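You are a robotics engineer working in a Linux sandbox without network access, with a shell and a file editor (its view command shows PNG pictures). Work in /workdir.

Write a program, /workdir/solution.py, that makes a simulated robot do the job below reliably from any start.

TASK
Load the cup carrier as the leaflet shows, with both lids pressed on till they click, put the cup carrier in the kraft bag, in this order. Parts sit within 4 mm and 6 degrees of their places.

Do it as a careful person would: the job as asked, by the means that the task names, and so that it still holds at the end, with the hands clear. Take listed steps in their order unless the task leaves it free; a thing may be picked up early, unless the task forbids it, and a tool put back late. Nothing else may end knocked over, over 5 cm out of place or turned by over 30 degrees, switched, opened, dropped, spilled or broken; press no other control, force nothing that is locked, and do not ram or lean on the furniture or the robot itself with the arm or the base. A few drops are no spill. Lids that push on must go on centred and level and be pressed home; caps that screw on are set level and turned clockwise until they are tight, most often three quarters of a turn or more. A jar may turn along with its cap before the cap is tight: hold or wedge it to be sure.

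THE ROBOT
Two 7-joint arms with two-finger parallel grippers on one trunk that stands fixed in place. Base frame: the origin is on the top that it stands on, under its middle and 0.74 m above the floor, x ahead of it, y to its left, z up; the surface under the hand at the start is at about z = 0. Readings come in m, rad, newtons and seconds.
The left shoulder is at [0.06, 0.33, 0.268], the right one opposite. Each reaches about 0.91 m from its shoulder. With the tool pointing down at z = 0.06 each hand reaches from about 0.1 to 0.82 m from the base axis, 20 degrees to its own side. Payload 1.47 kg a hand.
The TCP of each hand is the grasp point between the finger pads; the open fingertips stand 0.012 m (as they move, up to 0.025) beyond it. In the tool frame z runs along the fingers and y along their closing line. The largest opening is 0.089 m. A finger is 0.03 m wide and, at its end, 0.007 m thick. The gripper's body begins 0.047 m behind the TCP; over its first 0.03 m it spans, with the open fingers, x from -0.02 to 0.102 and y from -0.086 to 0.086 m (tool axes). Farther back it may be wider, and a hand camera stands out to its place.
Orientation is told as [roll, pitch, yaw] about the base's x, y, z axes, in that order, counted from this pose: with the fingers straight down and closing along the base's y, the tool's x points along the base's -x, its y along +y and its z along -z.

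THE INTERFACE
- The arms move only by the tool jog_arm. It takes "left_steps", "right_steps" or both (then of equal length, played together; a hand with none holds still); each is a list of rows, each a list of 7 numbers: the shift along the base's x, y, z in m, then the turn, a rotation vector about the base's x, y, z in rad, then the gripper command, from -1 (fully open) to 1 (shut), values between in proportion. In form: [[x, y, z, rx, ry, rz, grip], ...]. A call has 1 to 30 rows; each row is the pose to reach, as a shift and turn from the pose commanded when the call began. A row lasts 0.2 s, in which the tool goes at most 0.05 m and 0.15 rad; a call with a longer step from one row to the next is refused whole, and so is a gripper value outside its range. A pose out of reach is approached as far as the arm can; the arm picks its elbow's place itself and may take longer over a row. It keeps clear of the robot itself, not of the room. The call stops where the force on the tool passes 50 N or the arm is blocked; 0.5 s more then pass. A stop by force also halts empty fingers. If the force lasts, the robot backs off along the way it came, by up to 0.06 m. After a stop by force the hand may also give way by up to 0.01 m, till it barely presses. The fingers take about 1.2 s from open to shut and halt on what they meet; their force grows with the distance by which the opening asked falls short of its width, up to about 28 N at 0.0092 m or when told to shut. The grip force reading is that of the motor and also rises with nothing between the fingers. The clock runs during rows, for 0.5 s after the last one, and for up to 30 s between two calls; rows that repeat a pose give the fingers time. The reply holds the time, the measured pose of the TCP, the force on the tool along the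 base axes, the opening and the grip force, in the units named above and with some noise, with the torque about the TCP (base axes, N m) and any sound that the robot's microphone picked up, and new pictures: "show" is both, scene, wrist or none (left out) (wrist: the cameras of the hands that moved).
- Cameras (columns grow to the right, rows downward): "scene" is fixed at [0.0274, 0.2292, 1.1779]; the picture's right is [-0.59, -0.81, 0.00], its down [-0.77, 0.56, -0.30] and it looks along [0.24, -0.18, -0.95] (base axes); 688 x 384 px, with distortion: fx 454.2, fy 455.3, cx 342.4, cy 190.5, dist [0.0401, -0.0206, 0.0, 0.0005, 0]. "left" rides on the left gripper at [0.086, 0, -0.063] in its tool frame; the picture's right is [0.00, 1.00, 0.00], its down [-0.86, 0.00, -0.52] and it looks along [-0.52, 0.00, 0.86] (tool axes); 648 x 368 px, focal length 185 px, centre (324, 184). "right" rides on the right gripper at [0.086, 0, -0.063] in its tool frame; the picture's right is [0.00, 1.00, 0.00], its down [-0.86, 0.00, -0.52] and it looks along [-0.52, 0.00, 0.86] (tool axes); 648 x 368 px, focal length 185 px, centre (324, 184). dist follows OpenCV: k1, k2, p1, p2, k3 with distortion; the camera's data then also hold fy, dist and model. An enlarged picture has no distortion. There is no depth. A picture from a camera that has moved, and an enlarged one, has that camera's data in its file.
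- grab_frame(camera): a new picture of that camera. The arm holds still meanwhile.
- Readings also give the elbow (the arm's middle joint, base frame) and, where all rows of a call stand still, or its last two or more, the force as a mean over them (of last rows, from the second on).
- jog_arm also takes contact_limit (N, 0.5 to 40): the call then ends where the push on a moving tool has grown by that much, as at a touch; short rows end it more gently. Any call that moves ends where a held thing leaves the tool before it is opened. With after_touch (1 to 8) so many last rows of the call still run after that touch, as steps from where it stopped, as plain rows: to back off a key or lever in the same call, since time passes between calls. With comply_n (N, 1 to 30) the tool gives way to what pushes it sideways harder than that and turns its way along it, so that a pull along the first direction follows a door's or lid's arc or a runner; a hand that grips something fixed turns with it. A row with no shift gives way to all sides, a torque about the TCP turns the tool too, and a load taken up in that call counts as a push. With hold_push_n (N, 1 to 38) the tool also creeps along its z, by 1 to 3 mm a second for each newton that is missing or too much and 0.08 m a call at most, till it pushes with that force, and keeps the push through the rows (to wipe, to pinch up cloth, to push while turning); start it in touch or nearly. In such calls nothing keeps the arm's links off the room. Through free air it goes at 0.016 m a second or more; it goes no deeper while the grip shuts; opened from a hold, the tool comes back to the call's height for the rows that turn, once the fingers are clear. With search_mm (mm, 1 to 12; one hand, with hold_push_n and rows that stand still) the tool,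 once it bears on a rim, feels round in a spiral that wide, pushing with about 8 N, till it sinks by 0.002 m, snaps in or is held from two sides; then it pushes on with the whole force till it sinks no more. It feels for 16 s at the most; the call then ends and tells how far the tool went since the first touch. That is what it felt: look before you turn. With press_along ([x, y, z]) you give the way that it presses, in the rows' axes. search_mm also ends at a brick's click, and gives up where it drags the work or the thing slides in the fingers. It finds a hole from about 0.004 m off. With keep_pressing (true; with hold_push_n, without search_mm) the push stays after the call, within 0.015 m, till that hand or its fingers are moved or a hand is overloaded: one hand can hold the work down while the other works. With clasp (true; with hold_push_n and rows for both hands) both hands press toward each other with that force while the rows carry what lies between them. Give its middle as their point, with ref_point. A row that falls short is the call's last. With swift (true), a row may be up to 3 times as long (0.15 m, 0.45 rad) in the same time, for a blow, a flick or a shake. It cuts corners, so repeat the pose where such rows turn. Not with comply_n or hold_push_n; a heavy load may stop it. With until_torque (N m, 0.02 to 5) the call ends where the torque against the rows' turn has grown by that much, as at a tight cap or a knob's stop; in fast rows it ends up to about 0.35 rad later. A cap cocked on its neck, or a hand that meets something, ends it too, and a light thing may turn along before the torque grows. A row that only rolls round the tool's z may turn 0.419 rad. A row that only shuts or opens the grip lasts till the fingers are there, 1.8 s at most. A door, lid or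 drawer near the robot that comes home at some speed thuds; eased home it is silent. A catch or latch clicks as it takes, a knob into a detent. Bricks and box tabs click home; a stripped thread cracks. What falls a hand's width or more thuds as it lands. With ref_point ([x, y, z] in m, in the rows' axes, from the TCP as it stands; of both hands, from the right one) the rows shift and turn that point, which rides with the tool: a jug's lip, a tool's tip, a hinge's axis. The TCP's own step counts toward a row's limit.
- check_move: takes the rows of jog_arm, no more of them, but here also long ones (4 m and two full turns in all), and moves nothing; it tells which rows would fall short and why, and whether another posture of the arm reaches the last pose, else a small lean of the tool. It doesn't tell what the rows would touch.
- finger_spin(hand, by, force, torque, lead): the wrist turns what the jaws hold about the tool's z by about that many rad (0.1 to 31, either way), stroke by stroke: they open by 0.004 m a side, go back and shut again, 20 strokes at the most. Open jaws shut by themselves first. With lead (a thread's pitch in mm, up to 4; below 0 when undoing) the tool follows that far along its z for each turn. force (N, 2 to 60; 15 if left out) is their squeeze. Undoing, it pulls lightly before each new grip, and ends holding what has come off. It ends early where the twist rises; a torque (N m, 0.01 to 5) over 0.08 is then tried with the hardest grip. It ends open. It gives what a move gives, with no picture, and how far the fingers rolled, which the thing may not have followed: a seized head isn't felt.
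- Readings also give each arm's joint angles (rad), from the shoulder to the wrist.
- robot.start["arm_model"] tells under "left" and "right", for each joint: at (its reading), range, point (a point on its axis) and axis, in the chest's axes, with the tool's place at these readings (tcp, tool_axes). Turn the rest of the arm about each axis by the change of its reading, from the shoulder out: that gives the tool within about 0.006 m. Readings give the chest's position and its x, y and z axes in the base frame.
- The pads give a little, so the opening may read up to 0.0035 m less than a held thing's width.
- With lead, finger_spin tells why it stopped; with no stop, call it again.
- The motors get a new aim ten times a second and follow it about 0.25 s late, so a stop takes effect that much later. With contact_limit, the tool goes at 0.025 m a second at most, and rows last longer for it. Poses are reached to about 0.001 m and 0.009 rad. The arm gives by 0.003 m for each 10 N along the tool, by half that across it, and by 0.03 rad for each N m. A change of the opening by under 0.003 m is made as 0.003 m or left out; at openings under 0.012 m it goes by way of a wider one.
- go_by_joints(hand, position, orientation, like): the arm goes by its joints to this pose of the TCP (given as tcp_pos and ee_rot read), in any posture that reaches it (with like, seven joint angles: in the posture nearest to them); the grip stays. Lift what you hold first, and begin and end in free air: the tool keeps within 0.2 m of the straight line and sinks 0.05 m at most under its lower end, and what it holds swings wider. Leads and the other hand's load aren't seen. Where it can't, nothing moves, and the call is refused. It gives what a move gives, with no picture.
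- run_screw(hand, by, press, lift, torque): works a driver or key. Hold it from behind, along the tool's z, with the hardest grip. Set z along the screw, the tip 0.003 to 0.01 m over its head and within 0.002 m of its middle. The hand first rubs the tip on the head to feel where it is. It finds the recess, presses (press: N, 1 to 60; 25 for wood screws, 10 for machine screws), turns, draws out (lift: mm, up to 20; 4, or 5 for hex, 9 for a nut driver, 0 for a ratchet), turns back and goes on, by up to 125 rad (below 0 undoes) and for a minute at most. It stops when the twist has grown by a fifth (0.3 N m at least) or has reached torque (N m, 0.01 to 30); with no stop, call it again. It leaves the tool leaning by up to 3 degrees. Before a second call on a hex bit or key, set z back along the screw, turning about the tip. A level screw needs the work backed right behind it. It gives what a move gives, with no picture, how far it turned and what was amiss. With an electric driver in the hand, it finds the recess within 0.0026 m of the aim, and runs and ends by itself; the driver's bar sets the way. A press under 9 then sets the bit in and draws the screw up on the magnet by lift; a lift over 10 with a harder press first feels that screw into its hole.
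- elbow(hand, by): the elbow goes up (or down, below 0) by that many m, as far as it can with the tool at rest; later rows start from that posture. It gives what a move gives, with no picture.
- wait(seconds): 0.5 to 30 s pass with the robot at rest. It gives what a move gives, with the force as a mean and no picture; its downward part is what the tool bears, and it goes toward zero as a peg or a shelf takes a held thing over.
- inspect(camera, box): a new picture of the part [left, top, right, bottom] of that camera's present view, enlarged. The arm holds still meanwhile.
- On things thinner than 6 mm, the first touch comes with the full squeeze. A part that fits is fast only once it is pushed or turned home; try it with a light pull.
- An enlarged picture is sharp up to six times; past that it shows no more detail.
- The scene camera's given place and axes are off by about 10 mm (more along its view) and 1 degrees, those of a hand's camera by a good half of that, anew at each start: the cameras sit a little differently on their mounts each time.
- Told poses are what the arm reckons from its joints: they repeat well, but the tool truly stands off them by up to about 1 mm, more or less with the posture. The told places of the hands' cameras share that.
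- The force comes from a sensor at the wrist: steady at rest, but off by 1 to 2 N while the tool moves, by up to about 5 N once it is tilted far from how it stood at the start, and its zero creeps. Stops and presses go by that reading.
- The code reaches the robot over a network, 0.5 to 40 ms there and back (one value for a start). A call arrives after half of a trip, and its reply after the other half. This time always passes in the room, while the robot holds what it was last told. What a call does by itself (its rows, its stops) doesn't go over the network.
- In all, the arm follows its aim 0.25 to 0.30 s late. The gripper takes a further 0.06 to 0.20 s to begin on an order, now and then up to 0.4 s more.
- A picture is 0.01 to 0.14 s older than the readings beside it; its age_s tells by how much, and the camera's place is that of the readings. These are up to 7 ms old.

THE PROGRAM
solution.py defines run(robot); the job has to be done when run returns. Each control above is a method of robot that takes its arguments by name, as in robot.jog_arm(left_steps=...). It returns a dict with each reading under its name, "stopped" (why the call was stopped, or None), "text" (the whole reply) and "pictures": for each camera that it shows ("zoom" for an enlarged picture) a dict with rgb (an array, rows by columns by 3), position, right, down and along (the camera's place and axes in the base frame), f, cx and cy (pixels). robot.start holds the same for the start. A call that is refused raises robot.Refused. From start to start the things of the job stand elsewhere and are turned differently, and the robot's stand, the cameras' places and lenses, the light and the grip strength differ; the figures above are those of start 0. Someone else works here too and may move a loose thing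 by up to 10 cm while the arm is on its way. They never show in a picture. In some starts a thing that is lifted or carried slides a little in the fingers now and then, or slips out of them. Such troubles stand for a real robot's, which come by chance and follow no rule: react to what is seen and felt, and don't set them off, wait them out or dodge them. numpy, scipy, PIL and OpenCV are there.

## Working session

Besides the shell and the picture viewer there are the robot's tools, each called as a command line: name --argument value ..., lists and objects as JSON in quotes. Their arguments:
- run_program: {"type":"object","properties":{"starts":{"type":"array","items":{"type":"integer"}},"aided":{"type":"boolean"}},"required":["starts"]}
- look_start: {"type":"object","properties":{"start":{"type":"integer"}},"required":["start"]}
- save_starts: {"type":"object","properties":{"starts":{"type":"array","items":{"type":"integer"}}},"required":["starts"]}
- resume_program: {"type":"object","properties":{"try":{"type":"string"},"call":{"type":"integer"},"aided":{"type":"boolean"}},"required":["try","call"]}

Start 0 reads:
time: 0.0
left_tcp_pos: [0.3441, 0.1874, 0.4853]
left_ee_rot: [0.0, 0.0, 0.002]
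left_contact_force: [0.0, 0.0, 0.0]
left_ft_torque: [0.0, 0.0, 0.0]
left_grip_width: 0.0887
left_gripper_force: 0.0
left_joint angles: [1.038, -0.435, -0.368, 1.665, -0.161, 1.881, -2.487]
left_elbow: [0.0362, 0.408, 0.5541]
right_tcp_pos: [0.3076, -0.09, 0.528]
right_ee_rot: [0.0, -0.002, 0.0]
right_contact_force: [0.0, 0.0, 0.0]
right_ft_torque: [0.0, 0.0, 0.0]
right_grip_width: 0.0887
right_gripper_force: 0.1
right_joint angles: [0.707, -0.223, 0.047, 1.377, 0.012, 1.986, -2.382]
right_elbow: [0.0478, -0.3371, 0.5651]
chest position: [0.0001, 0.0001, 0.268]
chest axes: [[1.0, 0.0004, 0.0], [-0.0004, 1.0, 0.0], [0.0, 0.0, 1.0]]
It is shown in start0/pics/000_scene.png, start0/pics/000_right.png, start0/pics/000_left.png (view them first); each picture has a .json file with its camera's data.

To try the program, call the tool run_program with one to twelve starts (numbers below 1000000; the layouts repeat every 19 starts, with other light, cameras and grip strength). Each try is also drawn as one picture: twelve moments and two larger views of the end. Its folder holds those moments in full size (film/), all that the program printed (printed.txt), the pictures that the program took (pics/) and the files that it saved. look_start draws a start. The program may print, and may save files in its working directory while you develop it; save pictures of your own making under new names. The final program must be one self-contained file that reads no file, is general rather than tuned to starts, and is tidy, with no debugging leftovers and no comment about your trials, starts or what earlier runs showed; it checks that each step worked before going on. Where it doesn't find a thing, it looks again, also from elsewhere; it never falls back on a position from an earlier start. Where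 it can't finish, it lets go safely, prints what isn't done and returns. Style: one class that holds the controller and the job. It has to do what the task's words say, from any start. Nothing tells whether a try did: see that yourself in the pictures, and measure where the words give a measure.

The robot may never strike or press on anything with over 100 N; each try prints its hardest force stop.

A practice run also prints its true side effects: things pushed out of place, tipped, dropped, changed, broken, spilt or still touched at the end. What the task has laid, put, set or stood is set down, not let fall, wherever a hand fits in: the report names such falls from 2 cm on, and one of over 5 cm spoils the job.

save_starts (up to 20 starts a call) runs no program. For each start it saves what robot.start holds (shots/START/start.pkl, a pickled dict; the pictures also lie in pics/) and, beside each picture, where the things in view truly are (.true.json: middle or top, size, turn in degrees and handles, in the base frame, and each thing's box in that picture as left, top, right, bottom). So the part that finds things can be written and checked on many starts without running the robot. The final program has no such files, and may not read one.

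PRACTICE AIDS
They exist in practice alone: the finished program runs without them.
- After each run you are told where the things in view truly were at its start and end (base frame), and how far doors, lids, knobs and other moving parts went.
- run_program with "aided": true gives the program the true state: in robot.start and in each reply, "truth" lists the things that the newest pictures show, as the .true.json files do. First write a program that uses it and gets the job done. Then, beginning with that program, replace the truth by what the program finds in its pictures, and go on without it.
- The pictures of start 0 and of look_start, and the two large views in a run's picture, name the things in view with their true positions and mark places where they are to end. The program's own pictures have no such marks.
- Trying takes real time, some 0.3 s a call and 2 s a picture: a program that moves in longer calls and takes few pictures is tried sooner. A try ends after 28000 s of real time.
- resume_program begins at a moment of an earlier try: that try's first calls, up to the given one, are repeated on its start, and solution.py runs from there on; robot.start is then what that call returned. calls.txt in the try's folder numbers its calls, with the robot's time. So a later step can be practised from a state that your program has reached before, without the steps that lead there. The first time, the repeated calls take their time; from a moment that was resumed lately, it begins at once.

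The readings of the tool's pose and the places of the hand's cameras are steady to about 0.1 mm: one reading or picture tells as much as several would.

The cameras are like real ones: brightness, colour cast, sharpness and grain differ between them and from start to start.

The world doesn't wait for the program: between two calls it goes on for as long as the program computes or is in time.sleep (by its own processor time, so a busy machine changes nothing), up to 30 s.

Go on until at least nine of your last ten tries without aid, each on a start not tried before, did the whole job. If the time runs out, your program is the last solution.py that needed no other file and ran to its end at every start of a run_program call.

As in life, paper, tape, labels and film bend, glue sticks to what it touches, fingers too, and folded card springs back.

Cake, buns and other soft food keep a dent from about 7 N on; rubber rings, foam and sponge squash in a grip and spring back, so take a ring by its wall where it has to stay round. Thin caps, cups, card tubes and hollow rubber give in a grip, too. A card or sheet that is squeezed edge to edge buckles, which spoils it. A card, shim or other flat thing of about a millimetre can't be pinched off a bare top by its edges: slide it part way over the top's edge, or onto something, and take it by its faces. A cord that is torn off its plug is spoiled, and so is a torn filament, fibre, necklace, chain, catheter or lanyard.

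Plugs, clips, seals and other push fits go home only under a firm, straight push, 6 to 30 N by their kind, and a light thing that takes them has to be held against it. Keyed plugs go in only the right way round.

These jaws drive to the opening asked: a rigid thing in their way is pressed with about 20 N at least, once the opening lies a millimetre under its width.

```bash
cd /workdir; ls -laR . | head -50; cat start0/pics/*.json; nproc; free -g; python3 -c "import cv2, scipy, numpy, sys; print(cv2.__version__, scipy.__version__, numpy.__version__, sys.version)"; pip list 2>/dev/null
```

```text
.:
total 16
drwxr-xr-x  4 agent agent 4096 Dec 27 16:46 .
drwxr-xr-x 22 root  root  4096 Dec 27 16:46 ..
drwxr-xr-x  2 agent agent 4096 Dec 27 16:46 pics
drwxr-xr-x  3 agent agent 4096 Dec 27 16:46 start0

./pics:
total 8
drwxr-xr-x 2 agent agent 4096 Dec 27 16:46 .
drwxr-xr-x 4 agent agent 4096 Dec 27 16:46 ..

./start0:
total 12
drwxr-xr-x 3 agent agent 4096 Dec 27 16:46 .
drwxr-xr-x 4 agent agent 4096 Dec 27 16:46 ..
drwxr-xr-x 2 agent agent 4096 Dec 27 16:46 pics

./start0/pics:
total 952
drwxr-xr-x 2 agent agent   4096 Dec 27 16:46 .
drwxr-xr-x 3 agent agent   4096 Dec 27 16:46 ..
-rw-r--r-- 1 agent agent    196 Jan  1  1970 000_left.json
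-rw-r--r-- 1 agent agent 309388 Jan  1  1970 000_left.png
-rw-r--r-- 1 agent agent    195 Jan  1  1970 000_right.json
-rw-r--r-- 1 agent agent 288524 Jan  1  1970 000_right.png
-rw-r--r-- 1 agent agent    274 Jan  1  1970 000_scene.json
-rw-r--r-- 1 agent agent 349141 Jan  1  1970 000_scene.png
{"position": [0.2576, 0.1876, 0.5485], "right": [-0.0016, 1.0, -0.0004], "down": [0.8556, 0.0015, 0.5177], "along": [0.5177, 0.0005, -0.8556], "f": 184.9, "cx": 324.0, "cy": 184.0, "age_s": 0.038}{"position": [0.2208, -0.0895, 0.5904], "right": [0.0005, 1.0, 0.0005], "down": [0.8552, -0.0007, 0.5182], "along": [0.5182, 0.0001, -0.8552], "f": 184.9, "cx": 324.0, "cy": 184.0, "age_s": 0.02}{"position": [0.0274, 0.2292, 1.1779], "right": [-0.5855, -0.8107, 0.0], "down": [-0.7731, 0.5583, -0.3009], "along": [0.2439, -0.1762, -0.9537], "f": 454.2, "cx": 342.4, "cy": 190.5, "fy": 455.3, "dist": [0.0401, -0.0206, 0.0, 0.0005, 0], "model": "radial", "age_s": 0.031}2
               total        used        free      shared  buff/cache   available
Mem:               3           0           3           0           0           3
Swap:              0           0           0
4.12.0 1.16.1 2.3.5 3.13.15 (main, Aug  5 2026, 12:25:43) [GCC 15.3.0]
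```

View /workdir/start0/pics/000_scene.png

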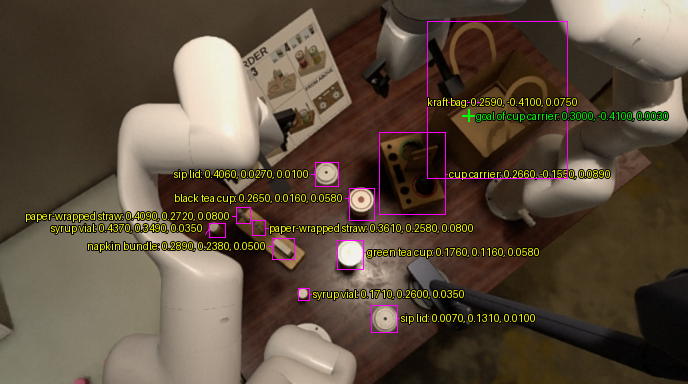

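View /workdir/start0/pics/000_right.png

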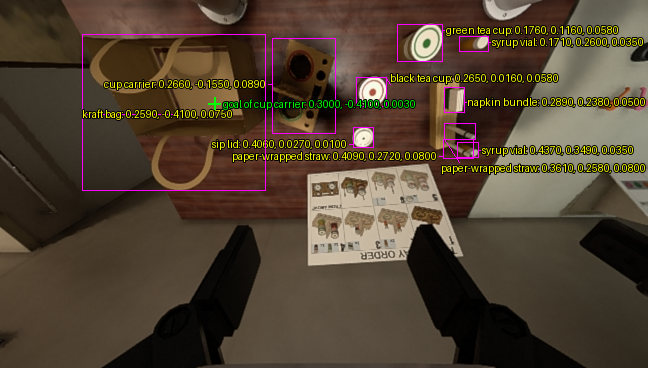

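View /workdir/start0/pics/000_left.png

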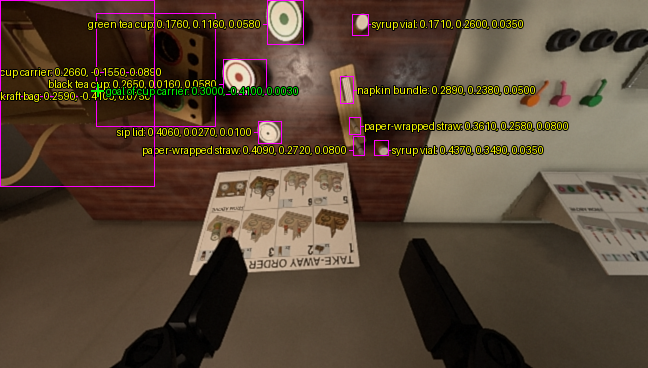

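save_starts --starts '[0,1,2,3,4,5,6,7,8,9,10,11,12,13,14,15,16,17,18]'

```text
shots/0: start.pkl, pics/000_scene.true.json, pics/000_right.true.json, pics/000_left.true.json
shots/1: start.pkl, pics/000_scene.true.json, pics/000_right.true.json, pics/000_left.true.json
shots/2: start.pkl, pics/000_scene.true.json, pics/000_right.true.json, pics/000_left.true.json
shots/3: start.pkl, pics/000_scene.true.json, pics/000_right.true.json, pics/000_left.true.json
shots/4: start.pkl, pics/000_scene.true.json, pics/000_right.true.json, pics/000_left.true.json
shots/5: start.pkl, pics/000_scene.true.json, pics/000_right.true.json, pics/000_left.true.json
shots/6: start.pkl, pics/000_scene.true.json, pics/000_right.true.json, pics/000_left.true.json
shots/7: start.pkl, pics/000_scene.true.json, pics/000_right.true.json, pics/000_left.true.json
shots/8: start.pkl, pics/000_scene.true.json, pics/000_right.true.json, pics/000_left.true.json
shots/9: start.pkl, pics/000_scene.true.json, pics/000_right.true.json, pics/000_left.true.json
shots/10: start.pkl, pics/000_scene.true.json, pics/000_right.true.json, pics/000_left.true.json
shots/11: start.pkl, pics/000_scene.true.json, pics/000_right.true.json, pics/000_left.true.json
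shots/12: start.pkl, pics/000_scene.true.json, pics/000_right.true.json, pics/000_left.true.json
shots/13: start.pkl, pics/000_scene.true.json, pics/000_right.true.json, pics/000_left.true.json
shots/14: start.pkl, pics/000_scene.true.json, pics/000_right.true.json, pics/000_left.true.json
shots/15: start.pkl, pics/000_scene.true.json, pics/000_right.true.json, pics/000_left.true.json
shots/16: start.pkl, pics/000_scene.true.json, pics/000_right.true.json, pics/000_left.true.json
shots/17: start.pkl, pics/000_scene.true.json, pics/000_right.true.json, pics/000_left.true.json
shots/18: start.pkl, pics/000_scene.true.json, pics/000_right.true.json, pics/000_left.true.json
```

```bash
cd /workdir; cat > solution.py <<'E'
import numpy as np, cv2, pickle
def run(robot):
    s=robot.start
    print({k:(v if k not in('pictures',) else None) for k,v in s.items()})
    def z(cam,box,name):
        r=robot.inspect(camera=cam,box=box)
        p=r['pictures']['zoom']
        print(name,{k:v for k,v in p.items() if k!='rgb'},p['rgb'].shape)
        cv2.imwrite(name+'.png',p['rgb'][:,:,::-1])
    z('right',[300,160,470,270],'leaf_r')
    z('left',[185,160,365,280],'leaf_l')
    z('right',[250,30,360,140],'carrier_r')
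    z('right',[70,20,280,200],'bag_r')
    z('left',[300,55,420,165],'stand_l')
    z('scene',[360,120,470,220],'carrier_s')
    z('scene',[200,190,320,310],'stand_s')
E
```

```text
(no output)
```

run_program --starts '[0]' --aided true

```text
start 0: the program ran to its end; ended at 0 s after 7 calls; force stops 0; side effects: none; picture: runs/002_start0/film.png
truly, at the start (base frame, m): cup carrier middle [0.266, -0.155, 0.089], turned -19.0 degrees; black tea cup middle [0.265, 0.016, 0.058], turned -67.0 degrees; syrup vial middle [0.437, 0.349, 0.035], turned 159.0 degrees; green tea cup middle [0.176, 0.116, 0.058], turned 2.0 degrees; syrup vial middle [0.171, 0.26, 0.035], turned -115.0 degrees; paper-wrapped straw middle [0.409, 0.272, 0.08], turned -74.0 degrees; paper-wrapped straw middle [0.361, 0.258, 0.08], turned -74.0 degrees; napkin bundle middle [0.289, 0.238, 0.05], turned -164.0 degrees; sip lid middle [0.406, 0.027, 0.01], turned -129.0 degrees; sip lid middle [0.007, 0.131, 0.01], turned -161.0 degrees; kraft bag middle [0.259, -0.41, 0.075]
truly, at the end (base frame, m): cup carrier middle [0.266, -0.155, 0.089], turned -19.0 degrees; black tea cup middle [0.265, 0.016, 0.058], turned -67.0 degrees; syrup vial middle [0.437, 0.349, 0.035], turned 159.0 degrees; green tea cup middle [0.176, 0.116, 0.058], turned 2.0 degrees; syrup vial middle [0.171, 0.26, 0.035], turned -115.0 degrees; paper-wrapped straw middle [0.409, 0.272, 0.08], turned -74.0 degrees; paper-wrapped straw middle [0.361, 0.258, 0.08], turned -74.0 degrees; napkin bundle middle [0.289, 0.238, 0.05], turned -164.0 degrees; sip lid middle [0.406, 0.027, 0.01], turned -129.0 degrees; sip lid middle [0.007, 0.131, 0.01], turned -161.0 degrees; kraft bag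 middle [0.259, -0.41, 0.075]
3], [-2.02458, 2.05949], [-3.05433, 3.05433], [-0.05236, 3.15905], [-3.05433, 3.05433], [-1.65806, 3.10669], [-3.05433, 3.05433]], 'point': [[0.06, -0.33, 0.0], [0.06, -0.33, 0.0], [0.0108, -0.3721, 0.2858], [0.048, -0.337, 0.2974], [0.2521, -0.1424, 0.5067], [0.2521, -0.1424, 0.5067], [0.3074, -0.0901, 0.4098]], 'axis': [[0.0, 0.0, 1.0], [-0.6499, 0.76, 0.0], [-0.168, -0.1436, 0.9753], [-0.6843, 0.7292, -0.0105], [0.6641, 0.629, 0.4041], [-0.6877, 0.726, 0.0], [0.0009, 0.0008, -1.0]], 'slides': [False, False, False, False, False, False, False], 'tcp': [0.3075, -0.0899, 0.26], 'tool_axes': [[-1.0, 0.0003, -0.0009], [0.0003, 1.0, 0.0008], [0.0009, 0.0008, -1.0]]}}}
leaf_r {'position': array([ 0.2208, -0.0895,  0.5904]), 'right': array([1.1e-03, 1.0e+00, 4.0e-04]), 'down': array([ 0.8554, -0.0011,  0.5179]), 'along': array([ 5.179e-01, -3.000e-04, -8.554e-01]), 'f': 618.6, 'cx': 119.9, 'cy': 80.3, 'age_s': 0.017} (368, 648, 3)
leaf_l {'position': array([0.2578, 0.1876, 0.5485]), 'right': array([-9.e-04,  1.e+00, -5.e-04]), 'down': array([0.8554, 0.001 , 0.518 ]), 'along': array([ 0.518 ,  0.    , -0.8554]), 'f': 567.1, 'cx': 474.3, 'cy': 73.6, 'age_s': 0.041} (368, 648, 3)
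carrier_r {'position': array([ 0.2208, -0.0895,  0.5903]), 'right': array([1.4e-03, 1.0e+00, 4.0e-04]), 'down': array([ 0.8555, -0.0013,  0.5177]), 'along': array([ 5.177e-01, -5.000e-04, -8.556e-01]), 'f': 618.6, 'cx': 387.6, 'cy': 515.2, 'age_s': 0.03} (368, 648, 3)
bag_r {'position': array([ 0.2208, -0.0895,  0.5903]), 'right': array([1.4e-03, 1.0e+00, 3.0e-04]), 'down': array([ 0.8556, -0.0013,  0.5177]), 'along': array([ 5.177e-01, -5.000e-04, -8.556e-01]), 'f': 378.0, 'cx': 628.6, 'cy': 335.3, 'age_s': 0.027} (368, 648, 3)
stand_l {'position': array([0.2578, 0.1875, 0.5485]), 'right': array([-9.e-04,  1.e+00, -4.e-04]), 'down': array([0.8555, 0.001 , 0.5179]), 'along': array([ 5.179e-01,  1.000e-04, -8.555e-01]), 'f': 618.6, 'cx': 203.6, 'cy': 431.6, 'age_s': 0.051} (368, 648, 3)
carrier_s {'position': array([0.0274, 0.2292, 1.1779]), 'right': array([-0.5855, -0.8107,  0.    ]), 'down': array([-0.7731,  0.5583, -0.3009]), 'along': array([ 0.2439, -0.1762, -0.9537]), 'f': 1742.3, 'cx': 66.3, 'cy': 269.4, 'age_s': 0.051} (382, 688, 3)
stand_s {'position': array([0.0274, 0.2292, 1.1779]), 'right': array([-0.5855, -0.8107,  0.    ]), 'down': array([-0.7731,  0.5583, -0.3009]), 'along': array([ 0.2439, -0.1762, -0.9537]), 'f': 1454.3, 'cx': 607.0, 'cy': 1.4, 'age_s': 0.024} (382, 688, 3)
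```

```bash
cd /workdir; ls -R runs | head -60; cat runs/002_start0/printed.txt | head -c 6000; cat shots/0/pics/000_scene.true.json; cat runs/002_start0/calls.txt
```

```text
runs:
002_start0

runs/002_start0:
bag_r.png
calls.txt
carrier_r.png
carrier_s.png
film
film.png
leaf_l.png
leaf_r.png
pics
printed.txt
solution.py
stand_l.png
stand_s.png

runs/002_start0/film:
00_0s.png
01_0s.png
02_0s.png
03_0s.png
04_0s.png
05_0s.png
06_0s.png
07_0s.png
08_0s.png
09_0s.png
10_0s.png
11_0s.png

runs/002_start0/pics:
000_left.json
000_left.png
000_right.json
000_right.png
000_scene.json
000_scene.png
001_zoom.json
001_zoom.png
002_zoom.json
002_zoom.png
003_zoom.json
003_zoom.png
004_zoom.json
004_zoom.png
005_zoom.json
005_zoom.png
006_zoom.json
006_zoom.png
007_zoom.json
007_zoom.png
{'stopped': None, 'text': 'time: 0.0\nleft_tcp_pos: [0.3441, 0.1874, 0.4853]\nleft_ee_rot: [0.0, 0.0, 0.002]\nleft_contact_force: [0.0, 0.0, 0.0]\nleft_ft_torque: [0.0, 0.0, 0.0]\nleft_grip_width: 0.0887\nleft_gripper_force: 0.0\nleft_joint angles: [1.038, -0.435, -0.368, 1.665, -0.161, 1.881, -2.487]\nleft_elbow: [0.0362, 0.408, 0.5541]\nright_tcp_pos: [0.3076, -0.09, 0.528]\nright_ee_rot: [0.0, -0.002, 0.0]\nright_contact_force: [0.0, 0.0, 0.0]\nright_ft_torque: [0.0, 0.0, 0.0]\nright_grip_width: 0.0887\nright_gripper_force: 0.1\nright_joint angles: [0.707, -0.223, 0.047, 1.377, 0.012, 1.986, -2.382]\nright_elbow: [0.0478, -0.3371, 0.5651]\nchest position: [0.0001, 0.0001, 0.268]\nchest axes: [[1.0, 0.0004, 0.0], [-0.0004, 1.0, 0.0], [0.0, 0.0, 1.0]]', 'time': 0.0, 'left_tcp_pos': [0.3441, 0.1874, 0.4853], 'left_ee_rot': [0.0, 0.0, 0.002], 'left_contact_force': [0.0, 0.0, 0.0], 'left_ft_torque': [0.0, 0.0, 0.0], 'left_grip_width': 0.0887, 'left_gripper_force': 0.0, 'left_joint angles': [1.038,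 -0.435, -0.368, 1.665, -0.161, 1.881, -2.487], 'left_elbow': [0.0362, 0.408, 0.5541], 'right_tcp_pos': [0.3076, -0.09, 0.528], 'right_ee_rot': [0.0, -0.002, 0.0], 'right_contact_force': [0.0, 0.0, 0.0], 'right_ft_torque': [0.0, 0.0, 0.0], 'right_grip_width': 0.0887, 'right_gripper_force': 0.1, 'right_joint angles': [0.707, -0.223, 0.047, 1.377, 0.012, 1.986, -2.382], 'right_elbow': [0.0478, -0.3371, 0.5651], 'chest position': [0.0001, 0.0001, 0.268], 'chest axes': [[1.0, 0.0004, 0.0], [-0.0004, 1.0, 0.0], [0.0, 0.0, 1.0]], 'truth': [{'name': 'cup carrier', 'centre': [0.266, -0.155, 0.089], 'size': [0.194, 0.114, 0.177], 'yaw': -19.0, 'tilt': 0, 'foot_top_z': [0.0, 0.177], 'handles': [[0.262, -0.167, 0.164]]}, {'name': 'black tea cup', 'centre': [0.265, 0.016, 0.058], 'size': [0.06, 0.06, 0.115], 'yaw': -67.0, 'tilt': 0, 'foot_top_z': [0.0, 0.115]}, {'name': 'syrup vial', 'centre': [0.437, 0.349, 0.035], 'size': [0.022, 0.022, 0.07], 'yaw': 159.0, 'tilt': 0, 'foot_top_z': [0.0, 0.07]}, {'name': 'green tea cup', 'centre': [0.176, 0.116, 0.058], 'size': [0.06, 0.06, 0.115], 'yaw': 2.0, 'tilt': 0, 'foot_top_z': [0.0, 0.115]}, {'name': 'syrup vial', 'centre': [0.171, 0.26, 0.035], 'size': [0.022, 0.022, 0.07], 'yaw': -115.0, 'tilt': 0, 'foot_top_z': [0.0, 0.07]}, {'name': 'paper-wrapped straw', 'centre': [0.409, 0.272, 0.08], 'size': [0.01, 0.01, 0.15], 'yaw': -74.0, 'tilt': 0, 'foot_top_z': [0.005, 0.155]}, {'name': 'paper-wrapped straw', 'centre': [0.361, 0.258, 0.08], 'size': [0.01, 0.01, 0.15], 'yaw': -74.0, 'tilt': 0, 'foot_top_z': [0.005, 0.155]}, {'name': 'napkin bundle', 'centre': [0.289, 0.238, 0.05], 'size': [0.05, 0.014, 0.09], 'yaw': -164.0, 'tilt': 0, 'foot_top_z': [0.005, 0.095]}, {'name': 'sip lid', 'centre': [0.406, 0.027, 0.01], 'size': [0.065, 0.065, 0.02],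 'yaw': -129.0, 'tilt': 0, 'foot_top_z': [0.0, 0.02]}, {'name': 'sip lid', 'centre': [0.007, 0.131, 0.01], 'size': [0.065, 0.065, 0.02], 'yaw': -161.0, 'tilt': 0, 'foot_top_z': [0.0, 0.02]}, {'name': 'kraft bag', 'centre': [0.259, -0.41, 0.075], 'corners': [[0.165, -0.28, 0.027], [0.165, -0.54, 0.0], [0.345, -0.54, 0.0], [0.345, -0.28, 0.0]], 'top_z': 0.265}], 'pictures': None, 'arm_model': {'left': {'at': [1.03882, -0.43546, -0.36739, 1.66504, -0.16005, 1.88199, -2.48622], 'range': [[-3.05433, 3.05433], [-2.02458, 2.05949], [-3.05433, 3.05433], [-0.05236, 3.15905], [-3.05433, 3.05433], [-1.65806, 3.10669], [-3.05433, 3.05433]], 'point': [[0.06, 0.33, 0.0], [0.06, 0.33, 0.0], [-0.0027, 0.4365, 0.2657], [0.0361, 0.4078, 0.2864], [0.2838, 0.2336, 0.4642], [0.2838, 0.2336, 0.4642], [0.3442, 0.1874, 0.3673]], 'axis': [[0.0, 0.0, -1.0], [0.8618, 0.5073, 0.0], [0.214, -0.3635, -0.9067], [0.6391, 0.7541, -0.1515], [-0.7557, 0.5788, -0.3066], [0.608, 0.7939, 0.0002], [-0.0005, 0.0002, 1.0]], 'slides': [False, False, False, False, False, False, False], 'tcp': [0.3442, 0.1874, 0.2175], 'tool_axes': [[-1.0, -0.0018, -0.0005], [-0.0018, 1.0, -0.0002], [0.0005, -0.0002, -1.0]]}, 'right': {'at': [0.70738, -0.22288, 0.04747, 1.37741, 0.01134, 1.98566, -2.38307], 'range': [[-3.05433, 3.05433], [-2.02458, 2.05949], [-3.05433, 3.05433], [-0.05236, 3.15905], [-3.05433, 3.05433], [-1.65806, 3.10669], [-3.05433, 3.05433]], 'point': [[0.06, -0.33, 0.0], [0.06, -0.33, 0.0], [0.0108, -0.3721, 0.2858], [0.048, -0.337, 0.2974], [0.2521, -0.1424, 0.5067], [0.2521, -0.1424, 0.5067], [0.3074, -0.0901, 0.4098]], 'axis': [[0.0, 0.0, 1.0], [-0.6499, 0.76, 0.0], [-0.168, -0.1436, 0.9753], [-0.6843, 0.7292, -0.0105], [0.6641, 0.629, 0.4041], [-0.6877, 0.726, 0.0], [0.0009, 0.0008, -1.0]], 'slides': [False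, False, False, False, False, False, False], 'tcp': [0.3075, -0.0899, 0.26], 'tool_axes': [[-1.0, 0.0003, -0.0009], [0.0003, 1.0, 0.0008], [0.0009, 0.0008, -1.0]]}}}
leaf_r {'position': array([ 0.2208, -0.0895,  0.5904]), 'right': array([1.1e-03, 1.0e+00, 4.0e-04]), 'down': array([ 0.8554, -0.0011,  0.5179]), 'along': array([ 5.179e-01, -3.000e-04, -8.554e-01]), 'f': 618.6, 'cx': 119.9, 'cy': 80.3, 'age_s': 0.017} (368, 648, 3)
leaf_l {'position': array([0.2578, 0.1876, 0.5485]), 'right': array([-9.e-04,  1.e+00, -5.e-04]), 'down': array([0.8554, 0.001 , 0.518 ]), 'along': array([ 0.518 ,  0.    , -0.8554]), 'f': 567.1, 'cx': 474.3, 'cy': 73.6, 'age_s': 0.041} (368, 648, 3)
carrier_r {'position': array([ 0.2208, -0.0895,  0.5903]), 'right': array([1.4e-03, 1.0e+00, 4.0e-04]), 'down': array([ 0.8555, -0.0013,  0.5177]), 'along': array([ 5.177e-01, -5.000e-04, -8.556e-01]), 'f': 618.6, 'cx': 387.6, 'cy': 515.2, 'age_s': 0.03} (368, 648, 3)
bag_r {'position': array([ 0.2208, -0.0895,  0.5903]), 'right': array([1.4e-03, 1.0e+00, 3.0e-04]), 'down': array([ 0.8556, -0.0013,  0.5177]), 'along': array([ 5.177e-01, -5.000e-04, -8.556e-01]), 'f': 378.0, 'cx': 628.6, 'cy': 335.3, 'age_s': 0.027} (368, 648, 3)
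stand_l {'position': array([0.2578, 0.1875, 0.5485]), 'right': array([-9.e-04,  1.e+00, -4.e-04]), 'down': array([0.8555, 0.001 , 0.5179]), 'along': array([ 5.179e-01,  {"time_s": 0.0, "things": [{"name": "cup carrier", "centre": [0.266, -0.155, 0.089], "size": [0.194, 0.114, 0.177], "yaw": -19.0, "tilt": 0, "foot_top_z": [0.0, 0.177], "handles": [[0.262, -0.167, 0.164]], "box": [379, 132, 445, 214]}, {"name": "black tea cup", "centre": [0.265, 0.016, 0.058], "size": [0.06, 0.06, 0.115], "yaw": -67.0, "tilt": 0, "foot_top_z": [0.0, 0.115], "box": [349, 188, 374, 220]}, {"name": "syrup vial", "centre": [0.437, 0.349, 0.035], "size": [0.022, 0.022, 0.07], "yaw": 159.0, "tilt": 0, "foot_top_z": [0.0, 0.07], "box": [209, 223, 225, 237]}, {"name": "green tea cup", "centre": [0.176, 0.116, 0.058], "size": [0.06, 0.06, 0.115], "yaw": 2.0, "tilt": 0, "foot_top_z": [0.0, 0.115], "box": [337, 240, 363, 269]}, {"name": "syrup vial", "centre": [0.171, 0.26, 0.035], "size": [0.022, 0.022, 0.07], "yaw": -115.0, "tilt": 0, "foot_top_z": [0.0, 0.07], "box": [298, 288, 309, 300]}, {"name": "paper-wrapped straw", "centre": [0.409, 0.272, 0.08], "size": [0.01, 0.01, 0.15], "yaw": -74.0, "tilt": 0, "foot_top_z": [0.005, 0.155], "box": [236, 207, 250, 223]}, {"name": "paper-wrapped straw", "centre": [0.361, 0.258, 0.08], "size": [0.01, 0.01, 0.15], "yaw": -74.0, "tilt": 0, "foot_top_z": [0.005, 0.155], "box": [252, 220, 265, 235]}, {"name": "napkin bundle", "centre": [0.289, 0.238, 0.05], "size": [0.05, 0.014, 0.09], "yaw": -164.0, "tilt": 0, "foot_top_z": [0.005, 0.095], "box": [272, 238, 294, 259]}, {"name": "sip lid", "centre": [0.406, 0.027, 0.01], "size": [0.065, 0.065, 0.02], "yaw": -129.0, "tilt": 0, "foot_top_z": [0.0, 0.02], "box": [315, 162, 338, 186]}, {"name": "sip lid", "centre":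 [0.007, 0.131, 0.01], "size": [0.065, 0.065, 0.02], "yaw": -161.0, "tilt": 0, "foot_top_z": [0.0, 0.02], "box": [371, 305, 397, 332]}, {"name": "kraft bag", "centre": [0.259, -0.41, 0.075], "corners": [[0.165, -0.28, 0.027], [0.165, -0.54, 0.0], [0.345, -0.54, 0.0], [0.345, -0.28, 0.0]], "top_z": 0.265, "box": [427, 21, 567, 178]}]}1 0.0 s inspect
2 0.1 s inspect
3 0.1 s inspect
4 0.1 s inspect
5 0.2 s inspect
6 0.2 s inspect
7 0.3 s inspect
```

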